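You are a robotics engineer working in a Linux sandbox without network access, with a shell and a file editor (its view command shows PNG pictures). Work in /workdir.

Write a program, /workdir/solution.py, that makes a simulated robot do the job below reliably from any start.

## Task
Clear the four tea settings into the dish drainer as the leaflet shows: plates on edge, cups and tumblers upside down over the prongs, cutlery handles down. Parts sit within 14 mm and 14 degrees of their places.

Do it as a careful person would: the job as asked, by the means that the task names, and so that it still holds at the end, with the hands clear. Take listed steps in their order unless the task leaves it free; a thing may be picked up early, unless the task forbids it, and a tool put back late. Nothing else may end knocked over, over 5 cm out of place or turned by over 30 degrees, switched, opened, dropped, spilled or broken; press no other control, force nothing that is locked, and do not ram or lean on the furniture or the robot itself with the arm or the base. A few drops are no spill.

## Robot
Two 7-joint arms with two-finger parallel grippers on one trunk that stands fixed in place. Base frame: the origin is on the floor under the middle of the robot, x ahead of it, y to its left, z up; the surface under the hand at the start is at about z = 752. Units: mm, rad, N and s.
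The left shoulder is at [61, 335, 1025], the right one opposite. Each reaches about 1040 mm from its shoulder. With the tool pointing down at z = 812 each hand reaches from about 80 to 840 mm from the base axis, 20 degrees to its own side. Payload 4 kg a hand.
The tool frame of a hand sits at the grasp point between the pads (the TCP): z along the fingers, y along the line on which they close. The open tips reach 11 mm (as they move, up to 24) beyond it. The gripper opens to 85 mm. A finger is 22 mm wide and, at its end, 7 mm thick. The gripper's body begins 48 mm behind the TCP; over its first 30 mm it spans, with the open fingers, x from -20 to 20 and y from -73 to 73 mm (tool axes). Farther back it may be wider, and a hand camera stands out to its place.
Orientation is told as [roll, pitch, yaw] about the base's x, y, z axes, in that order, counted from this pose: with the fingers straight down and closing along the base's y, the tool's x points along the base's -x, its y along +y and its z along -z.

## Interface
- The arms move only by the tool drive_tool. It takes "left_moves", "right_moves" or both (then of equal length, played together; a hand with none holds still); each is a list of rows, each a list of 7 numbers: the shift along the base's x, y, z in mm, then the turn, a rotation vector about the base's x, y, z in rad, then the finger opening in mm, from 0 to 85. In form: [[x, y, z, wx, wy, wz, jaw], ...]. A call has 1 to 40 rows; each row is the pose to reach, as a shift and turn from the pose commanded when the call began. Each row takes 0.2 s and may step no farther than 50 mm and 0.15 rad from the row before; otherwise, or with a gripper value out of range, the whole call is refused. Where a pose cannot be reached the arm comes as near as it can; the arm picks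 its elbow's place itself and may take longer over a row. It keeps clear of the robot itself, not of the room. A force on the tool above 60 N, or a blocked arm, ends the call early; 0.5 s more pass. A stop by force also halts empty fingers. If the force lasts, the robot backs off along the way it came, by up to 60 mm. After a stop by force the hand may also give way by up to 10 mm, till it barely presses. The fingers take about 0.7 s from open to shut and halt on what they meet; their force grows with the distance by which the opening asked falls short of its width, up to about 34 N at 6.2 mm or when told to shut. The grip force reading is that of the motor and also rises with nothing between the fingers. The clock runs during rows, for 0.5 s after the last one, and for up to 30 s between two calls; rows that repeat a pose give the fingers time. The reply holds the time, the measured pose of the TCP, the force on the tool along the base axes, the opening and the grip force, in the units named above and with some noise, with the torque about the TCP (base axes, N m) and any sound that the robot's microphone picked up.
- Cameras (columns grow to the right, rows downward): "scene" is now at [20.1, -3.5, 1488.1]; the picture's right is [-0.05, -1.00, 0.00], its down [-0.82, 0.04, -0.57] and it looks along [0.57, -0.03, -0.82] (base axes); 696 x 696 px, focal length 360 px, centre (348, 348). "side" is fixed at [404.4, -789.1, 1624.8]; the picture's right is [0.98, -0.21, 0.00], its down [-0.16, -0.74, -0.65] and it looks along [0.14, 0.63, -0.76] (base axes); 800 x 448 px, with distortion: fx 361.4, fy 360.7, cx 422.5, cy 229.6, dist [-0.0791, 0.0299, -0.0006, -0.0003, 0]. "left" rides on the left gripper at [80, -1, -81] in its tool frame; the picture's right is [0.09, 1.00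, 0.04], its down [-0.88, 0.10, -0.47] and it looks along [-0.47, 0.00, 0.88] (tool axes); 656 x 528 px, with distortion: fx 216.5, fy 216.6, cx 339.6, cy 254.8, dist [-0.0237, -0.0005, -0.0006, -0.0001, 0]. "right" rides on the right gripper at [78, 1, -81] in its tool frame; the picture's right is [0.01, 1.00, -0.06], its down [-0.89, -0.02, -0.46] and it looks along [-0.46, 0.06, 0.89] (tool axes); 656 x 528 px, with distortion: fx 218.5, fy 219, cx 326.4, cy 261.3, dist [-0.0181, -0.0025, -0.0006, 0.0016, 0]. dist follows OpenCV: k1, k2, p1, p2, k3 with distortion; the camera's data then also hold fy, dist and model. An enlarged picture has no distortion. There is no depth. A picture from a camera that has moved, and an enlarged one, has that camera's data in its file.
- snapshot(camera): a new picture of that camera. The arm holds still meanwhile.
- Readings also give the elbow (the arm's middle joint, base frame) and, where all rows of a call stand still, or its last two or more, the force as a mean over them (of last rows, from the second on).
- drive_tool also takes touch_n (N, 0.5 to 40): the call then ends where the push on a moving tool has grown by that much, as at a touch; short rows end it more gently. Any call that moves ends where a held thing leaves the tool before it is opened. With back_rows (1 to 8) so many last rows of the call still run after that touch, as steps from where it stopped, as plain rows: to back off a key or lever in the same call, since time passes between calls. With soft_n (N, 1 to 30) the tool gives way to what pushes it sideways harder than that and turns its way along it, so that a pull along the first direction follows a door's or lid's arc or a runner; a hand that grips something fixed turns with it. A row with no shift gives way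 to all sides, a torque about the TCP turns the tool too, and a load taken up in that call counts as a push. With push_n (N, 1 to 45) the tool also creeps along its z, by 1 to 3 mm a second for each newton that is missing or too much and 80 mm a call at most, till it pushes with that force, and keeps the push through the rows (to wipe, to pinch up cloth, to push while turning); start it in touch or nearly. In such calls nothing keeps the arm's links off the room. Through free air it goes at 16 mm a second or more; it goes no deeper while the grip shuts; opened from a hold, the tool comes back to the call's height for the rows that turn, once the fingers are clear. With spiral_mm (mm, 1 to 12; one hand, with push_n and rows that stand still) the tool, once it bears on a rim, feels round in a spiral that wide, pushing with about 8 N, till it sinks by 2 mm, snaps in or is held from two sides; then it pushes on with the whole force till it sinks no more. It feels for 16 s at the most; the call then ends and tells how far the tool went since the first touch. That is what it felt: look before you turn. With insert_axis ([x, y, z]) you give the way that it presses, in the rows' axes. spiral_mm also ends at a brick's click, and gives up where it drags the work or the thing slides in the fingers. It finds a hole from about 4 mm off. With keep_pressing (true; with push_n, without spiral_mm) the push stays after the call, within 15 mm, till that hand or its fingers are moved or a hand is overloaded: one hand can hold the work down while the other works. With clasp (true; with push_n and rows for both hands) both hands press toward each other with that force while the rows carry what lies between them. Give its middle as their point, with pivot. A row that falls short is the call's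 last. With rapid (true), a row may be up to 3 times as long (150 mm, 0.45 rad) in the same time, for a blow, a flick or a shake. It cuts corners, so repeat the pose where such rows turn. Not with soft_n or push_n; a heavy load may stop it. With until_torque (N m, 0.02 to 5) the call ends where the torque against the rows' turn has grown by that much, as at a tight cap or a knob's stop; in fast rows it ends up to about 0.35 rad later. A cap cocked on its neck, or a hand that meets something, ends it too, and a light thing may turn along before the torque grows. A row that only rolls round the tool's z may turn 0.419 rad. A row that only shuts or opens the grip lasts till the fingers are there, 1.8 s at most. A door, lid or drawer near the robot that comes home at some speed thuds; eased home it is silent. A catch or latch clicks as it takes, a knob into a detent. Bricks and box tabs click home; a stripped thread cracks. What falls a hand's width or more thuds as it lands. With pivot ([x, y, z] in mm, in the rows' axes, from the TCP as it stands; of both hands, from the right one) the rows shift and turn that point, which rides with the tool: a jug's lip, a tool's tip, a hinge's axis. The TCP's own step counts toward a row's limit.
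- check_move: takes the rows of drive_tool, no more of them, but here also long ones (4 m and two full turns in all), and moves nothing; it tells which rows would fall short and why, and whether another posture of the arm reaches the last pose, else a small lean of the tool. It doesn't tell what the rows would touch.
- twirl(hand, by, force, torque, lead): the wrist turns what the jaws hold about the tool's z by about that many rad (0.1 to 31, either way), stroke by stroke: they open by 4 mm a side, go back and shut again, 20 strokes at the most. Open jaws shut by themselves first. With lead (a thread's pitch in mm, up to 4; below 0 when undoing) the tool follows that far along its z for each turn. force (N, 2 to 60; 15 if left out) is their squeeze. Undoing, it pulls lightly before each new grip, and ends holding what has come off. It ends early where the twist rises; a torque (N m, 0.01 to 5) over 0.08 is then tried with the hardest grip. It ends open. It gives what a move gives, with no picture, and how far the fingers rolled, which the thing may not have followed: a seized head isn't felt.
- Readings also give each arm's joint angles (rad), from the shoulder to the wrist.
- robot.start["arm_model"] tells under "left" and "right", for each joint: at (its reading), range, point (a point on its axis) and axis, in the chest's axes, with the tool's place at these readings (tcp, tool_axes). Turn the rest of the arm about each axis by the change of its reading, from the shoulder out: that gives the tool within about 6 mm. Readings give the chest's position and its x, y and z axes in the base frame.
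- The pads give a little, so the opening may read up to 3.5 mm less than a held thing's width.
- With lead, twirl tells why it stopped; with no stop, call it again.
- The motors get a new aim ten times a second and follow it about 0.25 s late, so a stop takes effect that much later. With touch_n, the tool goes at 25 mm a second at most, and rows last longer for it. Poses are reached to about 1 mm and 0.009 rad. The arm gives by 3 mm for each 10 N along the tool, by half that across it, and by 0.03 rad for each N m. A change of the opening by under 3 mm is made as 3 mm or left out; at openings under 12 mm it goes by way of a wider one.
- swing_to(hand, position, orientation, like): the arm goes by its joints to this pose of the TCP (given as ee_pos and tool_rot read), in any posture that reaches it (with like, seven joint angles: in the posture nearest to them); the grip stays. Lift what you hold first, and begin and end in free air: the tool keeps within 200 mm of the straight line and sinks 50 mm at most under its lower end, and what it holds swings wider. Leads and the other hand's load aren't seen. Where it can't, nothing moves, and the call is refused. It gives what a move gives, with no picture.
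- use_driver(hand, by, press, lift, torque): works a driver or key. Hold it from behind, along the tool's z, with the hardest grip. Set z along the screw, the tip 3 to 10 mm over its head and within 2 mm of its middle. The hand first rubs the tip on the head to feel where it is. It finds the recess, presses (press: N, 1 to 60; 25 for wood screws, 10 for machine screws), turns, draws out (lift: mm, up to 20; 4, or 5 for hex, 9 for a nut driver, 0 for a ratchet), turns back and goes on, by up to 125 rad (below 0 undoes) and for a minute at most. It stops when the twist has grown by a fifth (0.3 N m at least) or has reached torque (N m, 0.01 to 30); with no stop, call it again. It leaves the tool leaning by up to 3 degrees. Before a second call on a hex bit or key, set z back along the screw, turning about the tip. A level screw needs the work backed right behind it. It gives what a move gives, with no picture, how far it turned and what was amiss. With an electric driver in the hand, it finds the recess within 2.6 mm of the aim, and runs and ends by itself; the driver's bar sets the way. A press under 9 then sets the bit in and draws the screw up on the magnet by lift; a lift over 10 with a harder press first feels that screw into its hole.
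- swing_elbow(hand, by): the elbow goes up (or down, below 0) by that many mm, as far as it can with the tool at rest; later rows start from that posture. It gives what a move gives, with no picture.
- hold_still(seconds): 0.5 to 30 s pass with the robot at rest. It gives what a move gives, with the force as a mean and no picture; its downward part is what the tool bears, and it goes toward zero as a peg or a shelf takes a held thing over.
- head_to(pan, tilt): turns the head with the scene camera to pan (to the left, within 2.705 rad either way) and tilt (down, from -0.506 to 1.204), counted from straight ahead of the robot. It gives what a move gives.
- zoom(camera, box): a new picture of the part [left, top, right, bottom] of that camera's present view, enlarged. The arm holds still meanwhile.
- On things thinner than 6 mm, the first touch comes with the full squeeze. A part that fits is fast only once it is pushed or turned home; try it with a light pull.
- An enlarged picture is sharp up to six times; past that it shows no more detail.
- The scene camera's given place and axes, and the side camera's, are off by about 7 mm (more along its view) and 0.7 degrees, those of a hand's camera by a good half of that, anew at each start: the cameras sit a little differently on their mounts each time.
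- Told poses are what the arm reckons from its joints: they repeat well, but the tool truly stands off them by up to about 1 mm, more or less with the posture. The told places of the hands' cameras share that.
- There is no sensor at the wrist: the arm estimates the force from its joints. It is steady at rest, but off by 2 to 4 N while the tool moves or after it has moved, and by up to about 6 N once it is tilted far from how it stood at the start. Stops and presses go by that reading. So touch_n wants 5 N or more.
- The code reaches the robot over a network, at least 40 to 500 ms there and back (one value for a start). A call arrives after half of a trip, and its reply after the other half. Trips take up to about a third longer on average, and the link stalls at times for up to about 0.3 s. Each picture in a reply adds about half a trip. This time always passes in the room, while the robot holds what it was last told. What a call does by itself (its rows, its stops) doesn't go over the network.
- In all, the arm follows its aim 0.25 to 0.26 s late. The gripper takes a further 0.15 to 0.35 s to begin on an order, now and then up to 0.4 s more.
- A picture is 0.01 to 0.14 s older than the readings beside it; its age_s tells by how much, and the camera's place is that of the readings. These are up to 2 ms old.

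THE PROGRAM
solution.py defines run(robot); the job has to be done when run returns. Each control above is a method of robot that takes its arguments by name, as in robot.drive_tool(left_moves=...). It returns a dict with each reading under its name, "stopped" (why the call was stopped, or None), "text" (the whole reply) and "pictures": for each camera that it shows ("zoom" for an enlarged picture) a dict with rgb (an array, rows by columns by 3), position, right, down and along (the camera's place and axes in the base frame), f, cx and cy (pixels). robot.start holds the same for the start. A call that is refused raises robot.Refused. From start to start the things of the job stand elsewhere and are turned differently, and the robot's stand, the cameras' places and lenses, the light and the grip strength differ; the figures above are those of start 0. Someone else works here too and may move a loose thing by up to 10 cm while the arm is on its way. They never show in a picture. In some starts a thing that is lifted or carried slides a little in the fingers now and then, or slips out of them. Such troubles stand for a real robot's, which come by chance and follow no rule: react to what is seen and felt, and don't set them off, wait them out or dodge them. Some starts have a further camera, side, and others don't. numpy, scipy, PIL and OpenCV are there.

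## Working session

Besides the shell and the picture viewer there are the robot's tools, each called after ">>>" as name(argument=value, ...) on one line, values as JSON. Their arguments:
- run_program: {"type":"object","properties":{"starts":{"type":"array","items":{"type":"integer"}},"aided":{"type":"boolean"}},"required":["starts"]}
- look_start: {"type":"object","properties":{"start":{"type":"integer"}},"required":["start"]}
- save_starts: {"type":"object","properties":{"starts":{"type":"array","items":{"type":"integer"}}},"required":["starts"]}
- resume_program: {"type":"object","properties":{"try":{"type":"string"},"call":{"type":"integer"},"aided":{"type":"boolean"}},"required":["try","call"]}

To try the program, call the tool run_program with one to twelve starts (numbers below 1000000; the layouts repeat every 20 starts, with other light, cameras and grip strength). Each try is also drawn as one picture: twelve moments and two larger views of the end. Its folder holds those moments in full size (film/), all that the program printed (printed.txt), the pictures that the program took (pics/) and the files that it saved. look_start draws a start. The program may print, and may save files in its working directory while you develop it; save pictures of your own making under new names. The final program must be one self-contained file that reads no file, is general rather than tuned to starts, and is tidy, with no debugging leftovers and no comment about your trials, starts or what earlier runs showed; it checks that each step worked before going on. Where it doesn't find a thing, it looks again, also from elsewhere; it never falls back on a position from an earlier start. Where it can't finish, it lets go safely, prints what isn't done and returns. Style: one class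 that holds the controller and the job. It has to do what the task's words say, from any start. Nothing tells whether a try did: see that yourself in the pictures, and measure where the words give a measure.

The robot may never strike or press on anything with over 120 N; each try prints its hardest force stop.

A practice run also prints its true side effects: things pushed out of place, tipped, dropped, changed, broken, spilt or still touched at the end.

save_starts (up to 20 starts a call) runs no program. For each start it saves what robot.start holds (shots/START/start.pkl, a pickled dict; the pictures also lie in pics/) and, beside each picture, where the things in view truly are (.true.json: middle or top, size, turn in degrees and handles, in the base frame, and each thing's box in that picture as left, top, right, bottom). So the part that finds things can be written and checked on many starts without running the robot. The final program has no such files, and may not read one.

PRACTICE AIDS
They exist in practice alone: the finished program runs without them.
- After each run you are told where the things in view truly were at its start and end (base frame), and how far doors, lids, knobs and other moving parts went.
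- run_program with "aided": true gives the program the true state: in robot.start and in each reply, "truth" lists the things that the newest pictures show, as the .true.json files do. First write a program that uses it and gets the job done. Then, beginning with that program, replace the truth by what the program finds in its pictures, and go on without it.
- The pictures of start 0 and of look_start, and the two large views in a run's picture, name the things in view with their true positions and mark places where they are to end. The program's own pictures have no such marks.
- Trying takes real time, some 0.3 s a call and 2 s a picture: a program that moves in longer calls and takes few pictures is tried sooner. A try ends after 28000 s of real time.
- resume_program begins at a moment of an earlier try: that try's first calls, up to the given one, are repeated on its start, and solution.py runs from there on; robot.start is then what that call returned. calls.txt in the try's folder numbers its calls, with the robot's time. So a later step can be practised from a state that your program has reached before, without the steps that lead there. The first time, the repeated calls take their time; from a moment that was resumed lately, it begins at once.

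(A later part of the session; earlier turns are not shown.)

```bash
cd /workdir; cat src/d_match.py src/e_find.py
```

```text
    # ------------------------------------------------------------ matching outlines

    def prepare(self, view):
        """Adds to a view its maps of colour, of edge directions and of how far it sees past the arms."""
        smooth = cv2.GaussianBlur(view.rgb.astype(np.float32), (0, 0), 1.1)
        grey = self.grey[view.camera]
        red, green, blue = np.moveaxis(np.log(smooth * (grey.mean() / grey) + 8), 2, 0)
        bluish = np.clip((blue - red - 0.12) / 0.15, 0, 1) * np.clip((green - red) / 0.06, 0, 1)
        yellow = np.clip((green - blue - 0.45) / 0.25, 0, 1) * np.clip((0.55 - red + green) / 0.15, 0, 1)
        level = cv2.blur(smooth, (25, 25)) + 30
        dx, dy = (cv2.Sobel(smooth, -1, *order, scale=1 / 8) / level for order in ((1, 0), (0, 1)))
        doubled = np.dstack([(dx * dx - dy * dy).mean(2), (2 * dx * dy).mean(2)])
        power = length(doubled, axis=2)
        floor = 4 * np.median(power) + 1e-4
        view.maps = {"plate": bluish, "cup": bluish, "tumbler": yellow,
                     **dict.fromkeys(("fork", "spoon", "drainer"), 1 - bluish),
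                     "edges": doubled / (cv2.dilate(power, np.ones((5, 5))) + floor)[..., None]}
        view.open = np.full(power.shape, 1e4, np.float32)
        points, radii = np.concatenate([arm[0][0] for arm in view.arms]), np.concatenate([arm[1] for arm in view.arms])
        depths, pixels = self.depth(view, points), self.project(view, points).astype(int)
        for k in np.argsort(-depths):
            if depths[k] > 2 * radii[k]:
                size = int((radii[k] + 1) * view.focal[0] / depths[k])
                cv2.circle(view.open, pixels[k].tolist(), size, float(depths[k]), -1)
        view.clear = view.open.copy()

    @staticmethod
    def edge_map(view, blur):
        """The edge directions of a view, spread over about this many pixels."""
        blur = 2 ** (round(2 * np.log2(np.clip(blur, 0.7, 16))) / 2)
        if blur not in view.maps:
            spread = cv2.GaussianBlur(view.maps["edges"], (0, 0), blur) * np.float32(np.hypot(blur, 1))
            view.maps[blur] = spread / np.sqrt(0.6 + 0.4 * (spread ** 2).sum(2, keepdims=True))
        return view.maps[blur]

    def contours(self, kind, poses, eye):
        """In a thing's own frame, the lines where it shows edges to an eye and points where it shows its colour."""
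        eye = np.einsum("nij,ni->nj", poses[:, :3, :3], eye - poses[:, :3, 3]) / self.scale
        if kind in CUTLERY:
            _, beside, above = unit(eye * [0, 1, 1]).T[..., None, None]
            spine = edge_of(kind) * [1, 0, 1]
            across = edge_of(kind) * EY * np.sign(above) - 1.1 * beside * EZ
            head = [(spine + part * across)[:, -5:] * (np.abs(above) > 0.3) for part in (-0.75, -0.39, 0.39, 0.75)]
            head.append(np.stack(head, 1)[:, :, 0])
            if kind == "spoon":
                sight = unit(carry(inverse(BOWL), eye))[:, None]
                level = unit(np.cross(sight, EZ))
                down = np.cross(sight, level)
                angles = np.arccos(0.6 / np.maximum(0.6, -down[..., 2:])) * np.linspace(-1, 1, 9)[:, None]
                head = [carry(BOWL, np.cos(angles) * down + np.sin(angles) * level)]
            return [spine + across, spine - across] + head, spine[None, 2:-5]
        if kind == "drainer":
            lines = [hole + HOLE_RADIUS * heading(np.arange(13) * 30 * DEG) for hole in self.holes()]
            for (left, near, _), (right, far, z) in (BLOCK, TRAY):
                corners = np.array([(left, near, z), (right, near, z), (right, far, z), (left, far, z)])
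                lines += list(np.linspace(corners, np.roll(corners, 1, 0), 16, axis=1))
            return [line[None] for line in lines], self.holes()[None] + 14 * EX
        shape, (x, y, z) = ROUND[kind], eye.T
        mouth, foot = np.array(shape.mouth), np.array(shape.foot)
        side = np.arccos(np.clip((foot[0] + (mouth[0] - foot[0]) * z / mouth[1]) / np.hypot(x, y), -1, 1))

        def arc(circle, span, count):
            angles = np.arctan2(y, x)[:, None] + span[:, None] * np.linspace(-1, 1, count)
            return circle[0] * heading(angles) + circle[1] * EZ

        rim = np.where(z > mouth[1], np.pi, side)
        walls = np.stack([arc(circle, side, 2) for circle in np.linspace(foot, mouth, 8)], 2)
        walls *= (np.sin(side) > 0.01)[:, None, None, None]
        lines = [arc(mouth, rim, 29), arc(foot, np.where(z < 0, np.pi, side), 25), walls[:, 0], walls[:, 1]]
        lines += [arc(ring, np.pi * (z > mouth[1] + 0.3 * np.hypot(x, y)), 25) for ring in shape.rings]
        if kind == "plate":
            return lines, arc((52, 12), rim, 20)
        skin = [arc(foot + part * (mouth - foot), 0.7 * side, 5) for part in (0.2, 0.5, 0.8)]
        return lines, np.concatenate(skin + [arc(mouth - (1.1, 0.3), rim, 12)], 1)

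    def in_sight(self, view, kind, points):
        """The pixels of a table of points, and which of them nothing hides."""
        pixels = self.project(view, points).astype(np.float32)
        shown = cv2.remap(view.clear, pixels, None, cv2.INTER_NEAREST) > np.maximum(self.depth(view, points), 1)
        if kind in CUTLERY:
            local = carry(inverse(self.rack), points) / self.scale
            shown &= ((local < BLOCK[0]) | (local > BLOCK[1] - 4)).any(2)
        return pixels, shown

    @staticmethod
    def alignment(edges, directions):
        """From 1 where edges run along these directions in a picture to -1 where they cross them."""
        dx, dy = np.moveaxis(unit(directions), -1, 0)
        return -edges[..., 0] * (dx * dx - dy * dy) - edges[..., 1] * 2 * dx * dy

    def wrong_end(self, view, kind, poses):
        """Counts the points of a thing's white ring that show the colour of its other end, and all those in sight."""
        if kind not in WHITE_RING:
            return np.zeros((2, len(poses)))
        radius, top, bottom, least = WHITE_RING[kind]
        slope = np.einsum("ni,ni->n", poses[:, :3, 2], unit(view.pose[:3, 3] - carry(poses, (top + bottom) / 2 * EZ)))
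        ring = radius * heading(np.arange(12) * 30 * DEG) + np.where(slope > 0, top, bottom)[:, None, None] * EZ
        pixels, shown = self.in_sight(view, kind, carry(poses, self.scale * ring))
        blue = cv2.remap(view.maps[kind], pixels, None, cv2.INTER_LINEAR)
        shown &= np.abs(slope[:, None]) > least
        return (np.abs(blue - (slope[:, None] < 0)) * shown).sum(1), shown.sum(1)

    def trace(self, view, kind, poses, lines, blur):
        """For each piece of some lines on a thing: how well an edge runs along it, its weight in sight and in all."""
        points = np.concatenate(lines, 1)
        joined = np.concatenate([np.arange(line.shape[1]) > 0 for line in lines])[1:]
        pixels, shown = self.in_sight(view, kind, carry(poses, self.scale * points))
        middles, steps = (pixels[:, 1:] + pixels[:, :-1]) / 2, np.diff(pixels, axis=1)
        density = view.focal[0] / length(poses[:, :3, 3] - view.pose[:3, 3], axis=1).mean()
        edges = cv2.remap(self.edge_map(view, blur * density), middles, None, cv2.INTER_LINEAR)
        weight = joined * length(steps, axis=2) / density
        if kind in CUTLERY:
            weight = weight * (1 + CROSSWISE_WEIGHT * np.abs(unit(np.diff(points, axis=1))[..., 1]))
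        return self.alignment(edges, steps), weight * (shown[:, 1:] & shown[:, :-1]), weight

    def match(self, views, kind, poses, blur=1.0):
        """For each pose of a thing: how well its edges and its colours show, and how much of it is in sight."""
        sums = np.zeros((7, len(poses)))
        blanks = [np.linspace(*ends, 4)[None] * (1, side, 1) for ends in BLANKS.get(kind, ()) for side in (1, -1)]
        lying = (np.abs(poses[:, 2, 0]) < 0.8) & (poses[:, 2, 3] < self.table + 110)
        for view in views:
            lines, skin = self.contours(kind, poses, view.pose[:3, 3])
            aligned, shown, weight = self.trace(view, kind, poses, lines, blur)
            pixels, clear = self.in_sight(view, kind, carry(poses, self.scale * skin))
            colour = cv2.remap(view.maps[kind], pixels, None, cv2.INTER_LINEAR)
            parts = (aligned * shown, shown, weight, colour * clear, clear)
            sums += [*(part.sum(1) for part in parts), *self.wrong_end(view, kind, poses)]
            if "unchanged" in view.maps:
                sums[5:] += (cv2.remap(view.maps["unchanged"], pixels, None, cv2.INTER_LINEAR) * clear).sum(1), clear.sum(1)
            if blanks and lying.any():
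                aligned, shown, _ = self.trace(view, kind, poses, blanks, blur)
                sums[0] -= (np.maximum(aligned, 0) * shown).sum(1) * lying
        sums[2] += 1e-6
        edge, colour, wrong = sums[0] / (0.75 * sums[1] + 0.25 * sums[2]), *(sums[3::2] / (sums[4::2] + 1))
        return Record(score=edge * (0.3 + 0.7 * np.sqrt(colour)) * (1 - 0.7 * wrong ** 2), shown=sums[1] / sums[2])

    def scores(self, views, kind, poses, blur):
        return np.concatenate([self.match(views, kind, part, blur).score
                               for part in np.array_split(np.array(poses), len(poses) // 1500 + 1)])

    def fit(self, views, kind, seeds, freedom, blur=3.0):
        """The pose that matches best near the seeds, at a cost that grows with the freedom it uses."""
        seeds, pivot = np.reshape(seeds, (-1, 4, 4)), freedom.pivot
        changes, count, reach = np.zeros((len(seeds), 6)), 14 * np.count_nonzero(freedom.spread), 1.0
        while reach * blur > 0.125:
            draws = self.random.normal(size=(len(seeds), max(count, 200 // len(seeds)), 6))
            draws *= reach * self.random.choice([0.0, 0.3, 0.8], draws.shape) * (freedom.spread > 0)
            draws[:, 0] = 0
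            draws = (draws + changes[:, None]).reshape(-1, 6)
            tried = nudged(np.eye(4), draws * freedom.spread) @ inverse(pivot)
            tried = np.repeat(seeds @ pivot, len(draws) // len(seeds), 0) @ tried
            scores = self.match(views, kind, tried, max(0.5, reach * blur)).score - 0.005 * (draws ** 2).sum(1)
            scores = scores.reshape(len(seeds), -1)
            order = np.argsort(-scores.max(1))[:max(1, int(0.75 * len(seeds)))]
            best = order * scores.shape[1] + scores.argmax(1)[order]
            seeds, changes, reach = seeds[order], draws[best], 0.78 * reach
        return tried[best[0]]

    def outline(self, view, thing):
        lines = self.contours(thing.kind, thing.pose[None], view.pose[:3, 3])[0]
        return [self.project(view, carry(thing.pose, self.scale * line[0])).astype(np.int32) for line in lines]

    @staticmethod
    def pixels_across(view, point, width):
        return int(width * view.focal[0] / length(point - view.pose[:3, 3])) + 1

    def cover(self, view, image, thing, margin):
        """Blanks a thing and a margin round it in an image of a view."""
        lines = self.outline(view, thing)
        border = np.r_[lines[0], lines[1][::-1]] if thing.kind in CUTLERY else cv2.convexHull(np.vstack(lines))
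        cv2.fillPoly(image, [border], 0)
        cv2.polylines(image, [border, *lines[2:]], True, 0, self.pixels_across(view, self.middle(thing), 2 * margin))

    def mask(self, views, thing, also_behind=()):
        """Marks what the other things hide of this one, or all that they cover while its place is unknown."""
        for view in views:
            if not view.maps:
                self.prepare(view)
            view.clear, eye = view.open.copy(), view.pose[:3, 3]
            distance = np.inf if thing.pose is None else length(self.middle(thing) - eye)
            for other in self.things:
                if other is thing or other.pose is None or self.depth(view, self.middle(other)) < 40:
                    continue
                lies_under = other.kind == "plate" and abs(other.pose[2, 2]) > 0.9 and thing.kind in CUTLERY
                if not lies_under and (length(self.middle(other) - eye) < distance or other.kind in also_behind):
                    self.cover(view, view.clear, other, 5 if "unchanged" in view.maps else 1.5)

    def middle(self, thing):
        return carry(thing.pose, self.scale * middle_of(thing.kind))

    def spot_handle(self, views, cup):
        """Turns a cup's pose about its axis to where the views so far show its handle: a blue bar with two edges."""
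        spun = cup.pose @ pose(rotation=turn(EZ, np.arange(144) * 2.5 * DEG))
        points, body = carry(spun, self.scale * HANDLE), self.solids_of("cup", cup.pose)[:1]
        self.mask(views, cup, also_behind=("plate", "cup"))
        for view in views:
            for line in self.outline(view, cup):
                cv2.polylines(view.clear, [line], False, 0, self.pixels_across(view, self.middle(cup), 2.5))
            sight = unit(view.pose[:3, 3] - points)
            across = unit(np.cross(np.gradient(points, axis=1), sight))
            pixels, shown = self.in_sight(view, "cup", points)
            shown &= self.gap(points[:, :, None] + sight[:, :, None] * np.arange(3, 70, 2)[:, None], 0, body) > 0
            blue, *beside = (self.sample(view, view.maps["cup"], points + k * across) for k in (0, -6, 6))
            edge_map = self.edge_map(view, self.pixels_across(view, self.middle(cup), 0.6))
            edges = sum(self.sample(view, edge_map, points + k * across) for k in (-2.8, 2.8))
            signs = ((blue - 0.5) * (1 - np.minimum(*beside))
                     + 0.3 * (blue * self.alignment(edges, np.gradient(pixels, axis=1)) - 0.4))
            cup.votes = 0.85 * cup.votes + (signs * shown).mean(1)
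        best = np.argmax(ndimage.gaussian_filter1d(cup.votes, 1.5, mode="wrap"))
        cup.pose, cup.votes = spun[best], np.roll(cup.votes, -best)
    # ------------------------------------------------------------ finding the things

    def freedom(self, kind, frame, shifts, turns, pivot=None):
        """The shifts and turns open to a thing at this pose: about a pivot, or else its middle and the base's axes."""
        pivot = pose(carry(frame, self.scale * middle_of(kind))) if pivot is None else pivot
        return Record(pivot=inverse(frame) @ pivot, spread=np.r_[shifts, turns])

    def candidates(self, views, thing, poses, count, apart=18.0):
        """The best few of many rough poses that lie so far apart, each fitted to the views."""
        self.mask(views, thing)
        kind, poses = thing.kind, poses.reshape(-1, 4, 4)
        if not len(poses):
            return []
        scores = self.scores(views, kind, poses, 2.0 if kind in CUTLERY else 3.0)
        marks = carry(poses, [(-20, 0, 0), (20, 0, 0)] if kind in CUTLERY else [(0, 0, 0), (0, 0, 40)])
        found = []
        while len(found) < count and scores.max() > 0.15:
            best = np.argmax(scores)
            found.append(self.fit(views, kind, poses[best], self.freedom(kind, poses[best], (4, 4, 0), (0, 0, 0.07)), 2))
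            scores[length(marks - marks[best], axis=2).max(1) < apart] = 0
        return found
< truncated lines 232-254 >
...s.append(copy(thing))
            self.report("found", thing, score)  # DEBUG

    def forget(self, thing):
        thing.last, thing.pose, thing.place, thing.picker = self.middle(thing), None, None, None

    def unseen(self, kinds):
        return [thing for thing in self.things if thing.kind in kinds and thing.pose is None and thing.last is None]

    def look_from_above(self, hand, target, distance, margin, sight=(0.0, -0.1)):
        """A view of a target from a hand that has gone over it, by choice without hiding it from the head."""
        self.empty(hand)
        hinge = np.cross(target - self.arm[hand].points[0], EZ)
        options = list(product((0, 15, 30, 45), (0, 70), range(0, 360, 20)))
        ways = np.array([self.viewpoint(hand, target, distance + more,
                                        turn(hinge, lean * DEG) @ turn(EZ, spin * DEG) @ DOWN, sight)
                         for lean, more, spin in options])
        beam = self.ring(pose(target, axes(self.lens["scene"]["position"] - target, EY)), 0, 20, 0, 600)
        costs = np.array(options) @ [0.06, 0.03, 0] + (self.hand_gap(hand, ways, 85, [beam]) < 0)
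        free = self.hand_gap(hand, ways, 85, self.solids()) > 35
        self.travel(required(self.choose(hand, ways[:, None], np.where(free, costs, np.inf)),
                             f"the {hand} hand can't get over the place to be looked at"))
        self.drive(hand, self.aim[hand], rest=3)
        return self.look(hand, target, margin)

    def nearer_hand(self, point):
        return "left" if point[1] > 0 else "right"

    def refit(self, views, thing, freedom, others=None, trust=0.06):
        """Moves a thing to the best match near its pose or near other rough ones, if it is a good one; returns its score."""
        self.mask(views, thing)
        fitted = [self.fit(views, thing.kind, [thing.pose] * (1 if others is None else 4), freedom)]
        if others is not None:
            others = others.reshape(-1, 4, 4)
            seeds = others[np.argsort(-self.scores(views, thing.kind, others, 1.5))[:5]]
            fitted.append(self.fit(views, thing.kind, seeds, freedom, 1.5))
        scores = self.match(views, thing.kind, np.array(fitted)).score - trust * np.arange(len(fitted))
        old = thing.pose  # DEBUG
        if scores.max() > FOUND:
            thing.pose = fitted[np.argmax(scores)]
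            if thing.kind == "cup":
                self.spot_handle(views, thing)
        self.report("refit" if others is None else "FIT", thing, scores.max(), "d", difference(old @ pose(middle_of(thing.kind)), thing.pose @ pose(middle_of(thing.kind))) / [1, 1, 1, DEG, DEG, DEG], *([] if others is None else [np.argmax(scores)] + ["%.2f" % self.match([v], thing.kind, thing.pose[None]).score[0] for v in views]))  # DEBUG
        return scores.max()

    def review(self, views, target):
        """Corrects the places of the target and of the things in good view near it; forgets those that are gone."""
        near = [thing for thing in self.things if self.is_waiting(thing) and thing is not target
                and length(self.middle(thing) - views[0].pose[:3, 3]) < (380 if thing.kind in ROUND else 330)]
        for thing in near + [target] * (target.pose is not None):
            self.mask(views, thing)
            if thing is target or self.match(views, thing.kind, thing.pose[None]).shown[0] > 0.7:
                spin = 0.05 * (thing.kind in CUTLERY or abs(thing.pose[2, 2]) < 0.9)
                score = self.refit(views, thing, self.freedom(thing.kind, thing.pose, (5, 5, 0), (0, 0, spin)))
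                if score <= (FOUND if thing is target else HINTED):
                    self.forget(thing)

    def find_crockery(self):
        """Finds the plates, cups and tumblers that stand on either side of the drainer."""
        views, found = [self.survey(2)], {kind: [] for kind in ROUND}
        for side, thing in product((-1, 1), {thing.kind: thing for thing in self.unseen(ROUND)}.values()):
            places = self.grid(self.rack @ pose((side * 440, 0, 0)), 230, 310, 5)
            found[thing.kind] += self.candidates(views, thing, pose(places), 7)
        self.assign(views, self.unseen(ROUND), found, HINTED)

    def find_cutlery(self, plate):
        """Looks closely at a plate for the pieces of cutlery that have not been seen yet."""
        centre = self.middle(plate)
        hand = self.nearer_hand(centre)
        view = self.look_from_above(hand, centre, 210, 85)
        self.review([self.look(hand, centre + SIDE[hand] * 80 * EY, 190)], plate)
        if plate.pose is None:
            return
        spins = plate.pose @ pose(rotation=turn(EZ, np.arange(0, 360, 3) * DEG))[:, None]
        offsets = np.array(list(product(np.arange(-12, 13, 4), np.arange(-40, 41, 2.5), [0])))
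        pieces = list({thing.kind: thing for thing in self.unseen(CUTLERY)}.values())
        found = {piece.kind: self.candidates([view], piece, spins @ pose(
            offsets + self.scale * HEIGHT_ON_PLATE[piece.kind] * EZ, turn(EY, 2 * DEG)), 4, 7) for piece in pieces}
        self.assign([view], pieces, found)

    def excerpt(self, survey, spot, thing):
        """The part of a survey round a spot, made ready for the search for a thing."""
        size = 2 * survey.rgb.shape[0] // 3
        corner = np.clip(self.project(survey, spot) - size / 2, 0, np.subtract(survey.rgb.shape[1::-1], size))
        left, top = corner.astype(int)
        view, part = copy(survey), np.s_[top:top + size, left:left + size]
        view.rgb, view.centre = survey.rgb[part], survey.centre - (left, top)
        self.prepare(view)
        if thing.last is not None:
            self.mark_changes(view, self.first_survey.rgb[part], thing.kind)
        return view

    def mark_changes(self, view, before, kind):
        """Takes out of a view's maps what looks as it did at first, but for where such things were then."""
        now, before = (cv2.GaussianBlur(rgb.astype(np.float32), (0, 0), 1.8) for rgb in (view.rgb, before))
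        exposure = np.median((now[::8, ::8] + 1) / (before[::8, ::8] + 1), (0, 1))
        now, before = np.log(now + 30), np.log(before * exposure + 30)
        shade = ndimage.median_filter((now - before)[4::8, 4::8], (13, 13, 1))
        before += cv2.resize(shade, before.shape[1::-1]) * (kind in CUTLERY)
        change = np.maximum(now - cv2.dilate(before, None), cv2.erode(before, None) - now).max(2)
        unchanged = np.clip(2 - change / 0.05, 0, 1).astype(np.float32)
        for thing in self.first_finds:
            if (thing.kind in CUTLERY) == (kind in CUTLERY):
                self.cover(view, unchanged, thing, 3)
        change = 1 - cv2.erode(unchanged, np.ones((7, 7)))
        view.maps.update({kind: view.maps[kind] * change, "edges": view.maps["edges"] * change[..., None],
                          "unchanged": 1 - change})

    def resting_poses(self, view, kind, places):
        """Rough poses of a thing that lies at one of these places, where the view shows its colour."""
        if kind in CUTLERY:
            ways_up = turn(EY, (-0.25, 0, 0.25))[:, None] @ turn(EX, (0, np.pi)) if "unchanged" in view.maps else np.eye(3)
            spins = turn(EZ, np.arange(2, 360, 5) * DEG)[:, None, None]
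            rests = pose(HEIGHT_ASTRAY * EZ, spins @ ways_up).reshape(-1, 4, 4)
            probes, slack = np.outer((-50, -30, -10, 10, 30), EX), 4
        else:
            radius, height = self.scale * np.array(ROUND[kind].mouth)
            lying = pose((-height / 2, 0, radius - 1), turn(EY, 90 * DEG))
            rests = np.r_[[np.eye(4)], pose(rotation=turn(EZ, np.arange(0, 180, 10) * DEG)) @ lying]
            rests = rests if kind in VESSELS else pose(np.outer((0, 33, 66, 100), EZ))
            probes, slack = middle_of(kind) + 0.7 * radius * heading(np.arange(4) * 90 * DEG), 24
        size = self.pixels_across(view, places.mean((0, 1)), slack)
        colour = cv2.dilate(view.maps[kind] * (view.clear > 5e3), np.ones((size, size)))
        poses = [moved(rest, places[np.mean([self.sample(view, colour, places + probe)
                                             for probe in carry(rest, probes)], 0) > 0.7]) for rest in rests]
        return np.concatenate(poses + [self.places(kind)[:, 0]])

    def rolled(self, kind, poses, angle, at=0.0):
        """Poses turned about their x axes: through a vessel's middle, or through cutlery so far along it."""
        centre = pose(self.scale * (np.interp(at, *CUTLERY[kind].T[::2]) * EZ if kind in CUTLERY else middle_of(kind)))
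        return poses @ centre @ pose(rotation=turn(EX, angle)) @ inverse(centre)

    def settle(self, views, kind, roughs):
        """For each way up, the pose that fits the last three views best of those that look like the rough ones."""
        centre = pose(self.scale * middle_of(kind))
        middle = (roughs[0] @ centre)[:3, 3]
        sight = pose(middle, axes(views[0].pose[:3, 3] - middle, roughs[0, :3, 0]))
        spread = np.array((16, 2.5, 25, 0.08, 0.25, 0.05) if kind in CUTLERY else (4, 4, 30, 0.2, 0.2, 0.1))
        if kind in CUTLERY:
            roughs = np.r_[roughs, roughs @ pose(rotation=turn(EZ, np.pi))]
        for roll in range(0, 360, 90 if kind in CUTLERY else 180):
            poses = self.rolled(kind, roughs, roll * DEG)
            for reach in (1.0, 0.5):
                changes = sight @ nudged(np.eye(4), reach * spread * self.random.normal(size=(GUESSES, 6)))
                poses = np.r_[poses, changes @ inverse(sight) @ self.random.choice(poses, GUESSES)]
                poses = poses[np.argsort(-self.scores(views[-3:], kind, poses, 1 + 2 * reach))[:150]]
            yield self.fit(views[-3:], kind, poses[:20], Record(pivot=centre, spread=SETTLING), 2)

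    def search_in(self, views, thing, spot):
        """Looks closely, from three sides, at what resembles a thing most in the first view round a spot."""
        kind, places, finds = thing.kind, self.grid(pose(spot), 132, 132, 4), []
        self.mask(views, thing)
        found = np.array(self.candidates(views[:1], thing, self.resting_poses(views[0], kind, places), 12))
        promise = self.match(views, kind, found, 1.5).score if len(found) else np.zeros(1)
        self.log("SEARCH", kind, self.nview, promise * 100)  # DEBUG
        while promise.max() > HINTED and len(finds) < 3 and all(score < SURE for score, _, _ in finds):
            rough = found[np.argmax(promise)]
            near = length(found[:, :3, 3] - rough[:3, 3], axis=1) < 40
            target = carry(rough, self.scale * middle_of(kind))
            close = [self.look_from_above(self.nearer_hand(target), target, 210, 115, sight) for sight in SIGHTS]
            self.review(close, thing)
            self.mask(views + close, thing)
            poses = list(self.settle(views + close, kind, found[near & (promise > 0.75 * promise.max())]))
            finds.append((self.match(views + close, kind, np.array(poses), 1.2).score.max(), views + close, poses))
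            self.log("  examined", self.nview, target, 100 * self.match(views + close, kind, np.array(poses), 1.2).score)  # DEBUG
            promise[near] = 0
        for _, seen_in, poses in sorted(finds, key=lambda find: -find[0]):
            self.assign(seen_in, [thing], {kind: poses}, FOUND if kind in CUTLERY and thing.last is not None else SURE)

    def search_around(self, views, thing, spot):
        self.search_in([self.look_from_above(self.nearer_hand(spot), spot + 20 * EZ, 240, 160)] + views, thing, spot)

    def search(self, thing):
        """Looks for a thing at its likely places and then all over the table, from the head and from a hand."""
        survey = self.survey(4)
        likely = [self.middle(plate) for plate in self.things if plate.kind == "plate" and self.is_waiting(plate)]
        spots = [spot for spot in self.grid(self.rack @ pose((0, 80, 0)), 500, 200, 200).reshape(-1, 3)
                 if self.gap(spot[None] + 30 * EZ, 0, self.furniture) > 20]
        if thing.last is not None:
            likely, spots = [thing.last], sorted(spots, key=lambda spot: length(spot - thing.last))
        ways = (self.search_in, self.search_around)
        for way, spot in (*product(ways, likely), *product(ways, spots)):
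            spot = np.r_[spot[:2], self.table]
            self.attempt(way, [self.excerpt(survey, spot, thing)], thing, spot)
            if thing.pose is not None:
                return
        thing.tries += TRIES // 3
        if thing.kind in ROUND:
            thing.last = None
        raise RuntimeError(f"a {thing.kind} is nowhere to be seen")

    @staticmethod
    def is_waiting(thing):
        return thing.pose is not None and thing.place is None

    def is_in_drainer(self, thing):
        return bool(np.all(np.abs(carry(inverse(self.rack), self.middle(thing)))[:2] < self.scale * TRAY[1, :2]))

    def check_drainer(self, hand):
        """Looks whether the drainer still stands where it did, and follows it with its load if it does not."""
        drainer = Record(kind="drainer", pose=self.rack)
        corners = carry(self.rack, list(product(*TRAY.T)))
        views = [self.look("scene", corners, 100)]
        self.mask(views, drainer)
        before = self.match(views, "drainer", self.rack[None], 2.0)
        self.log("  drainer %.2f %.2f" % (before.score[0], before.shown[0]))  # DEBUG
        if before.score[0] > SURE:
            return
        views.append(self.look(hand, corners, 100))
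        changes = product(*[np.arange(-108, 109, 4)] * 2, [0], [0], [0], np.arange(-24, 25, 2) * DEG)
        found = self.candidates(views, drainer, nudged(self.rack, np.array(list(changes))), 3)
        scores = self.match(views, "drainer", np.array([self.rack] + found)).score
        self.log("  drainer search", scores * 100)  # DEBUG
        if scores.max() > max(FOUND, scores[0] + 0.2):
            shift = found[np.argmax(scores) - 1] @ inverse(self.rack)
            self.rack = shift @ self.rack
            for thing in self.things:
                if thing.place is not None:
                    thing.pose = shift @ thing.pose
            raise RuntimeError("the drainer has been moved")

    def take_bearings(self):
        """Finds the drainer and the things, and sets the head's camera right by what the hands saw."""
        for hand in HANDS:
            self.park(hand)
        self.calibrate()
        self.find_leaflet()
        self.first_survey = self.survey(4)
        self.find_crockery()
        rough = [(thing, self.middle(thing)) for thing in self.things if thing.pose is not None]
        for plate in self.things:
            if plate.kind == "plate" and plate.pose is not None:
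                self.find_cutlery(plate)
        pairs = [(point, self.middle(thing)) for thing, point in rough
                 if thing.pose is not None and 0 < length(self.middle(thing) - point) < 20]
        self.adjust_head(*zip(*pairs, *[(hole, hole) for hole in carry(self.rack, self.scale * self.holes())]))
```

```bash
cd /workdir; sed -n 20,46p src/e_find.py; cat src/f_handle.py
```

```text
            scores[length(marks - marks[best], axis=2).max(1) < apart] = 0
        return found

    def likelihood(self, kind, poses):
        """Is nil for poses inside other things, and less for cutlery on its side, which any wire resembles."""
        room = self.gap(carry(poses, self.scale * middle_of(kind)[None]) + 3 * EZ, 0, self.solids())
        return (room > 12 * (kind in VESSELS)) * (1 - 0.15 * (kind in CUTLERY) * poses[:, 2, 1] ** 2)

    def assign(self, views, things, found, least=FOUND):
        """Gives the things the free candidate poses that match best, each hiding what it covers from the next."""
        while True:
            offers = []
            for thing in {thing.kind: thing for thing in things if thing.pose is None and found[thing.kind]}.values():
                self.mask(views, thing)
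                poses = np.array(found[thing.kind])
                scores = self.match(views, thing.kind, poses, 1.2).score * self.likelihood(thing.kind, poses)
                offers.append((scores.max(), thing, poses[np.argmax(scores)]))
            score, thing, place = max(offers, key=lambda offer: offer[0], default=(0, None, None))
            if score < least:
                return
            thing.pose, thing.votes = place, 0.0
            if thing.kind == "cup":
                self.spot_handle(views, thing)
            if thing.last is None:
                self.first_finds.append(copy(thing))
            self.report("found", thing, score)  # DEBUG

    # ------------------------------------------------------------- grips and places

    @cache
    def grips(self, kind):
        """The ways to hold a thing: the tool's pose in the thing's frame, the width, the opening and a cost."""
        s, grips = self.scale, []

        def add(style, tips, z, y, width, jaw, cost, **more):
            for flip in (1, -1):
                tool = pose(np.array(tips) - self.tip(width) * z, axes(z, flip * np.cross(y, z)))
                grips.append(Record(style=style, tool=tool, width=width, jaw=jaw, cost=cost, **more))

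        if kind in CUTLERY:
            end, width, _ = s * CUTLERY[kind].max(0)
            for roll, tilt, at, depth, jaw in product(range(0, 360, 90), (0, -12, 12, -24, 24),
                                                      (-12, -3, -21, 6, -33, -45), (10, 7.5, 5, 2, -1), (19, 14)):
                _, y, z = (turn(EX, roll * DEG) @ turn(EY, tilt * DEG) @ DOWN).T
                tips = (at, 0, np.interp(at, *CUTLERY[kind].T[::2])) + (depth + 0.5) * z
                add("handle" if depth > 6 else "shallow", tips, z, y, 4 if roll % 180 else 6, jaw,
                    abs(tilt) / 20 + abs(at + 12) / 15 + (10 - depth) / 3 + (19 - jaw) / 8)
            for roll in range(-60, 61, 20) if kind == "spoon" else ():
                add("bowl", (end - 30, 0, 0), -EX, turn(EX, roll * DEG) @ EZ, 8, 22 + abs(roll) / 6, 3 + abs(roll) / 60)
            for tilt in (0, -15, 15, -30, 30):
                z = turn(EY, tilt * DEG) @ -EX
                for jaw, depth in product((44, 2 * width + 10), (9, -8)):
                    add("head", (end - 21, 0, -2 if kind == "fork" else 2.5) + depth * z, z, EY, 2 * width, jaw,
                        abs(tilt) / 15 + (44 - jaw) / 10 + (9 - depth) / 3)
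        elif kind in VESSELS:
            (mouth, height), foot = s * np.array(ROUND[kind].mouth), s * ROUND[kind].foot[0]
            ends = (("mouth", height - 13, mouth + 0.3, 0), ("foot", 15, foot + 1.3, 180))
            for (style, level, radius, flip), spin, tilt in product(ends, range(0, 180, 15), range(-90, 91, 15)):
                y = heading(spin * DEG)
                z = turn(y, (flip + tilt) * DEG) @ -EZ
                if (kind == "tumbler" or 45 <= spin <= 135) and (style == "mouth" or abs(tilt) <= 45):
                    for play, depth in ((20, 10), (20, 5), (12, 10), (7, 5)):
                        add(style, level * EZ + depth * z, z, y, 2 * radius, 2 * radius + play,
                            min((tilt / 25) ** 2, 3) + (20 - play) / 8 + (10 - depth) / 3)
        else:
            for spin in np.arange(0, 360, 10) * DEG:
                out = heading(spin)
                y, z = self.brim_axes(out, BRIM_SLOPE)
                add("brim", self.pinch_point(out) + self.tip(4) * z, z, y, 4, 18, 0.0)
                for tilt, jaw in ((45 * DEG, 22), (60 * DEG, 22), (72 * DEG, 34), (84 * DEG, 34)):
                    y, z = self.brim_axes(out, tilt)
                    depth = (15.5 - 10 * np.cos(tilt)) / np.sin(tilt) + self.tip(4) - self.tip(jaw)
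                    add("rim", s * (74.7 * out + 17 * EZ) - (jaw / 2 - 2) * y + depth * z, z, y, 4, jaw,
                        (tilt / DEG - 52) ** 2 / 500, out=out, tilt=tilt)
        return grips

    @staticmethod
    def brim_axes(out, tilt):
        """For fingers that come at a plate's rim at this tilt: the way to the lower one and the way they point."""
        return np.sin(tilt) * out - np.cos(tilt) * EZ, -np.cos(tilt) * out - np.sin(tilt) * EZ

    def pinch_point(self, out, short=0.0):
        """Where the TCP is on a plate whose brim lies flat between the pads."""
        y, z = self.brim_axes(out, BRIM_SLOPE)
        return 9.3 * EZ + 13.1 * y - (self.scale * 74.7 + 13.3 + short) * z

    def places(self, kind, spins=(0,)):
        """The poses in which a thing is to end, for each of its four places and each turn about its axis."""
        s = self.scale
        if kind in CUTLERY:
            spots = [(u - OFFSET_IN_HOLE, HOLE_V[kind], HOLE_FLOOR + CUTLERY[kind][-1, 0]) for u in HOLE_U]
            rotation = axes(-EX, EZ)
        elif kind == "plate":
            spots, rotation = [(u - 9.3, SLOT_V, SLOT_Z) for u in SLOT_U], axes(EX, EZ)
        else:
            spots, rotation = [(PRONG_U[kind], v, RACK_FLOOR + ROUND[kind].mouth[1]) for v in PRONG_V], axes(-EZ, EX)
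        return self.rack @ pose(s * np.array(spots)[:, None], rotation @ turn(EZ, spins))

    def free_places(self, kind):
        return sorted({0, 1, 2, 3} - {thing.place for thing in self.things if thing.kind == kind})

    def free_place(self, hand, kind):
        """The place to fill next: holes from the hand's own side, slots from the left, prongs from the far end."""
        return self.free_places(kind)[-1 if hand == "right" and kind in CUTLERY else 0]

    def placing_ways(self, hand, thing, grip, width, least=2.0):
        """The ways down to the next free place for a thing held like this, and their costs."""
        kind = thing.kind
        spins = np.arange(0, 360, 10) * DEG if kind in ("plate", "tumbler") else np.zeros(1)
        tools = self.places(kind, spins)[self.free_place(hand, kind)] @ inverse(grip)
        depth = self.scale * (HOLE_TOP - HOLE_FLOOR if kind in CUTLERY else 78 if kind == "plate"
                              else PRONG_TOP[kind] - RACK_FLOOR)
        ways = np.stack([moved(tools, height * EZ) for height in (depth + (85 if kind not in VESSELS else 60), depth + 12, 0)], 1)
        gaps = self.hand_gap(hand, tools, width + 9, self.solids(thing))
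        lean = np.arccos(np.clip(-tools[:, 2, 2], -1, 1))
        costs = np.maximum(0, 10 - gaps) / 3 + 2 * lean ** 2
        return ways, np.where((gaps > least) & (lean < 55 * DEG), costs, np.inf)

    # ------------------------------------------------------------------ picking up

    def plan_pick(self, hand, thing):
        grips = self.grips(thing.kind)
        grips = [grip for grip in grips if (thing.pose @ grip.tool)[2, 2] < -0.6
                 and (grip.style != "rim" or thing.pose[2, 2] > 0.8)]
        if not grips:
            return None
        tools = thing.pose @ np.array([grip.tool for grip in grips])
        near = tools @ pose((0, 0, -42 if thing.kind in VESSELS else -26))
        costs = [grip.cost for grip in grips] + 4 * (1 + tools[:, 2, 2]) * (thing.kind != "plate")
        jaws, solids = np.array([grip.jaw for grip in grips]), self.solids(thing)
        support = [solid for solid in solids if self.gap(thing.pose[None, :3, 3], 0, [solid]) < 1]
        others = [solid for solid in solids if not any(solid is part for part in support)]
        for jaw in set(jaws):
            same = jaws == jaw
            gaps = np.minimum(*(self.hand_gap(hand, poses[same], jaw, others) for poses in (tools, near)))
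            touching = (gaps < 1) | (self.hand_gap(hand, tools[same], jaw, support) < 0)
            wanted = 1 if thing.kind in CUTLERY else 14
            costs[same] += np.where(touching, np.inf, np.maximum(0, wanted - gaps) / 3)
        if thing.kind in CUTLERY:
            between_tips = carry(tools, list(product((-10, 0, 10), range(-8, 9, 4), [self.tip(4) - 3])))
            costs[self.gap(between_tips, 2.5, self.rack_solids()) < 0] = np.inf
        if thing.kind == "cup":
            placing = self.placing_ways(hand, thing, inverse(tools) @ thing.pose, grips[0].width)[1]
            costs += np.minimum(placing, 6) * [grip.style == "foot" for grip in grips]
        lifted = moved(tools, np.array([self.lift(thing, grip)[-1] for grip in grips]))
        plan = self.choose(hand, np.stack([moved(near, 55 * EZ), near, tools, lifted], 1), costs)
        if plan:
            plan.grip = grips[plan.index]
        return plan

    def pick(self, thing):
        """Picks a thing up and returns the hand that holds it."""
        hand = thing.picker or self.nearer_hand(self.middle(thing))
        for again in (False, True):
            plan = self.plan_pick(hand, thing) or self.plan_pick(OTHER[hand], thing)
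            if not plan and thing.last is not None:
                self.forget(thing)
            hand = required(plan, f"no hand gets at a {thing.kind}").hand
            change = difference(self.aim[hand], plan.way[0])
            if not again or length(change[:3]) > 25 or length(change[3:]) > 0.3:
                self.empty(hand)
                self.travel(plan)
                self.drive(hand, self.aim[hand])
                self.check_place(hand, thing)
        grip = plan.grip
        self.log("pick", hand, grip.style, "cost %.1f" % plan.cost, "z", plan.way[2][:3, 2], "jaw %.0f" % grip.jaw, plan.q)  # DEBUG
        self.grip(hand, grip.jaw, rest=0)
        self.drive(hand, thing.pose @ grip.tool @ inverse(plan.way[2]) @ plan.way[1], stride=25, rest=1)
        self.check_place(hand, thing)
        target = thing.pose @ grip.tool
        if length(target[:3, 3] - plan.way[2][:3, 3]) > 12 or not self.descend(hand, target):
            self.drive(hand, *plan.way[1::-1])
            raise RuntimeError(f"the fingers did not get round a {thing.kind}")
        if grip.style == "shallow":
            self.drive(hand, moved(target, -7 * EZ), stride=2, touch_n=7)
            self.drive(hand, moved(self.tool(hand), 0.7 * EZ))
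        width = self.grip(hand, 0)
        self.log("gripped %.1f" % width, "want %.1f" % grip.width, self.state[hand + "_force"])  # DEBUG
        if width < grip.width - 4 or width < 2 or (grip.style != "rim" and width > grip.width + 4):
            self.grip(hand, grip.jaw)
            self.drive(hand, *plan.way[1::-1])
            self.forget(thing)
            raise RuntimeError(f"the grip missed a {thing.kind}")
        tool = self.aim[hand]
        rising = moved(tool, np.array(self.lift(thing, grip)))
        thing.grip = self.pinched(grip) if grip.style in ("rim", "bowl") else inverse(tool) @ thing.pose
        thing.width, thing.place, self.held[hand] = grip.width, None, thing
        self.drive(hand, *rising[:-1], stride=12)
        self.drive(hand, rising[-1], stride=30)
        return hand

    def check_place(self, hand, thing):
        """Looks at a thing that the hand is about to take, and at its neighbours."""
        known = [other for other in self.things if other.pose is not None]
        cameras = [hand] + ["scene"] * self.is_in_drainer(thing)
        self.review([self.look(camera, self.middle(thing), 130 if thing.kind == "plate" else 90)
                     for camera in cameras], thing)
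        for other in known:
            if other.pose is None:
                raise RuntimeError(f"a {other.kind} is no longer where it was")

    def descend(self, hand, *targets):
        """Goes gently through poses; tells whether the tool got to the last one before it touched anything."""
        self.drive(hand, *targets, stride=5, touch_n=8)
        return length(self.tool(hand)[:3, 3] - targets[-1][:3, 3]) < 2.8

    @staticmethod
    def lift(thing, grip):
        """The shifts that lift a thing; a lying plate first rises about its far side till it is between the pads."""
        shifts = [4 * EZ]
        if grip.style == "rim":
            shifts = [125 * (np.sin(a) * EZ + (np.cos(a) - 1) * thing.pose[:3, :3] @ grip.out)
                      for a in np.linspace(0, grip.tilt - 20 * DEG, 5)[1:]]
        return shifts + [shifts[-1] + 12 * EZ, shifts[-1] + 95 * EZ]

    def pinched(self, grip):
        """The pose in the tool frame into which the pads turn a plate by its rim or a spoon by its bowl."""
        if grip.style == "bowl":
            return inverse(pose(grip.tool[:3, 3], axes(-EX, grip.tool[1, 0] * EY)))
        z = self.brim_axes(grip.out, BRIM_SLOPE)[1]
        return inverse(pose(self.pinch_point(grip.out, -10 * (grip.tilt > 80 * DEG)), axes(z, grip.tool[:3, 0])))

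    def look_at(self, thing, *cameras):
        return [self.look(camera, self.middle(thing), 70 if thing.kind in VESSELS else 100) for camera in cameras]

    def measure_grip(self, hand, cameras):
        """The pose in the tool frame in which the cameras and the head show the held thing."""
        thing = self.held[hand]
        kind, expected = thing.kind, thing.pose
        pads = self.tool(hand) @ pose((0, 0, self.tip(thing.width) - 9))
        changes = product(range(-10, 11, 5), [0], range(-8, 13, 4), (-0.08, 0, 0.08), np.arange(-14, 15) * 5 * DEG, [0])
        slid = pads @ nudged(np.eye(4), np.array(list(changes))) @ inverse(pads) @ expected
        turns, trust = (0.016, 0.06, 0.015), 0.15
        if thing.last is not None and kind != "plate":
            rolls = np.arange(0, 360, 30 if kind in CUTLERY else 180) * DEG
            slid = self.rolled(kind, slid[:, None], rolls, (inverse(expected) @ pads)[0, 3])
            turns, trust = (0.06, 0.06, 0.06), 0.04
        self.refit(self.look_at(thing, *cameras, "scene"), thing,
                   self.freedom(kind, expected, (2.5, 0.6, 2.5), turns, pads), slid, trust)
        return inverse(self.tool(hand)) @ self.nearest_twin(kind, thing.pose, expected)

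    def check_grip(self, hand, *cameras):
        """Corrects how a held thing sits in the fingers; a large turn spoils the plan that was made for it."""
        thing = self.held[hand]
        # A slide has to show against a second background too.
        for aside in (0, 12):
            self.drive(hand, moved(self.aim[hand], aside * (EZ - self.rack[:3, 0])))
            grip = self.measure_grip(hand, cameras)
            change = difference(thing.grip, grip)
            if length(change[:3]) < 7 and length(change[3:]) < 7 * DEG:
                break
        thing.grip, thing.pose = grip, self.tool(hand) @ grip
        required(length(change[3:]) < 15 * DEG, f"a {thing.kind} has turned in the fingers")

    # ---------------------------------------------------------------- handing over

    def receiving_grips(self, giver):
        """Up to three grips for the other hand that keep clear of the giver, each with its plan for the place."""
        thing, taker = self.held[giver], OTHER[giver]
        balls = self.hand_balls(giver, thing.width + 14)
        giving = carry(inverse(thing.grip), balls[:, :3])
        clear, offers, chosen = [], [], []
        for grip in self.grips(thing.kind):
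            if grip.style in ("head", "foot") and grip.jaw > grip.width + 15:
                own = self.hand_balls(taker, grip.jaw)
                apart = length(carry(grip.tool, own[:, :3])[:, None] - giving, axis=2) - own[:, 3:] - balls[:, 3]
                if apart.min() > 3:
                    clear.append(Record(**dict(vars(grip), cost=grip.cost + max(0, 16 - apart.min()) / 6)))
        clear = sorted(clear, key=lambda grip: grip.cost)[:160]
        for grip in clear:
            ways, costs = self.placing_ways(taker, thing, inverse(grip.tool), grip.width)
            offers += [(grip, way, cost + grip.cost) for way, cost in zip(ways, costs) if np.isfinite(cost)]
        while offers and len(chosen) < 3:
            grips, ways, costs = zip(*offers)
            plan = self.choose(taker, ways, costs, effort=0.0)
            if not plan:
                break
            chosen.append((grips[plan.index], plan))
            offers = [offer for offer in offers if offer[0] is not grips[plan.index]]
        return chosen or [(grip, Record(cost=0.0, q=self.joints(taker))) for grip in clear[:3]]

    def meeting_at(self, spot, giver, grip, placing):
        """The best way for both hands to meet over a spot, as low as they can, with the taker in this grip."""
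        thing, taker = self.held[giver], OTHER[giver]
        giving, back = inverse(thing.grip), pose((0, 0, -70))
        tools = {giver: np.array([giving, giving @ back]), taker: np.array([grip.tool @ back, grip.tool])}
        across = SIDE[giver] * (grip.tool[:3, 2] - giving[:3, 2])
        centre = pose(self.scale * middle_of(thing.kind), axes(across, giving[:3, 1]))
        yaw, tilt, roll = np.transpose(list(product((0, -25 * SIDE[giver]), (0, -25, 25), range(0, 360, 30)))) * DEG
        poses = pose(spot + 150 * EZ, turn(EZ, yaw) @ turn(EX, tilt) @ turn(EY, roll) @ axes(EY, EX)) @ inverse(centre)
        solids, low = self.solids(), np.ones(len(poses), bool)
        for rise in (0, 40, 40, 35, 35):
            poses[low, 2, 3] += rise
            gaps = [self.hand_gap(hand, poses[low, None] @ tools[hand], 70, solids).min(1) for hand in HANDS]
            low[low] = np.min(gaps + [self.gap(poses[low, None, :3, 3], 60, solids)], 0) < 35
        poses, postures = poses[~low], {}
        sideways = np.abs((poses @ giving)[:, :3, 1] @ unit(spot + 200 * EZ - self.lens["scene"]["position"]))
        costs = placing.cost + (poses[:, 2, 3] - spot[2] - 150) / 70
        costs += 8 * np.maximum(0, 0.5 - sideways) * (thing.kind in CUTLERY)
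        for hand in HANDS:
            postures[hand], more = self.best_postures(hand, poses[:, None] @ tools[hand], 1.0)
            costs += more
        costs += 0.6 * np.abs(postures[taker] - placing.q).max(1)
        costs += np.where(self.gap_between_arms(giver, postures[giver], postures[taker], 45) < 60, np.inf, 0)
        return [Record(cost=costs[k], grip=grip,
                       plans={hand: Record(hand=hand, way=poses[k] @ tools[hand], q=postures[hand][k]) for hand in HANDS})
                for k in np.argsort(costs)[:1] if np.isfinite(costs[k])]

    def plan_meeting(self, giver):
        """Plans a hand-over, beside the drainer if that can be: what falls between its pegs can't be got out."""
        offers, meetings = self.receiving_grips(giver), []
        for order, (u, v) in enumerate(((335, 30), (320, -60), (250, -60), (0, -60))):
            spot = carry(self.rack, (-SIDE[giver] * u, v, 0))
            meetings += [meeting for offer in offers for meeting in self.meeting_at(spot, giver, *offer)]
            if any(meeting.cost < 7 + 2 * order for meeting in meetings):
                break
        if not meetings:
            raise RuntimeError(f"a {self.held[giver].kind} can't be passed to the other hand")
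        return min(meetings, key=lambda meeting: meeting.cost + self.variety * self.random.random())

    def hand_over(self, giver):
        """Passes the held thing to the other hand, which takes it by the end that is to be on top."""
        thing, taker = self.held[giver], OTHER[giver]
        meeting = self.plan_meeting(giver)
        grip = meeting.grip
        self.log("meet cost %.1f" % meeting.cost, carry(inverse(self.rack), meeting.plans[taker].way[1][:3, 3]).round(), meeting.plans[giver].q, meeting.plans[taker].q)  # DEBUG
        self.empty(taker)
        self.travel(meeting.plans[giver])
        self.travel(meeting.plans[taker], alone=True)
        self.drive(taker, self.aim[taker])
        self.check_grip(giver, giver, taker)
        target = self.nearest_twin(thing.kind, thing.pose, meeting.plans[taker].way[1] @ inverse(grip.tool)) @ grip.tool
        self.drive(taker, target @ pose((0, 0, -36)), jaw=grip.jaw, stride=12)
        reached = self.descend(taker, target)
        width = self.grip(taker, 0) if reached else 0
        self.log("taken %.1f" % width, "want %.1f" % grip.width, self.state[taker + "_force"], self.state[giver + "_force"])  # DEBUG
        if abs(width - grip.width) > 4:
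            self.grip(taker, grip.jaw)
            self.drive(taker, meeting.plans[taker].way[0])
            raise RuntimeError(f"the {taker} hand did not get hold of a {thing.kind}")
        self.held[giver], self.held[taker] = None, thing
        thing.grip, thing.width, thing.last = inverse(self.tool(taker)) @ thing.pose, grip.width, None
        self.grip(giver, self.opening(giver) + 14)
        self.drive(giver, self.aim[giver] @ pose((0, 0, -70)), stride=25)
        return taker

    @staticmethod
    def nearest_twin(kind, frame, other):
        """A thing's pose; for one that is round all over, turned about its axis to be nearest to another."""
        return pose(frame[:3, 3], axes(frame[:3, 2], other[:3, 0])) if kind in ("plate", "tumbler") else frame
```

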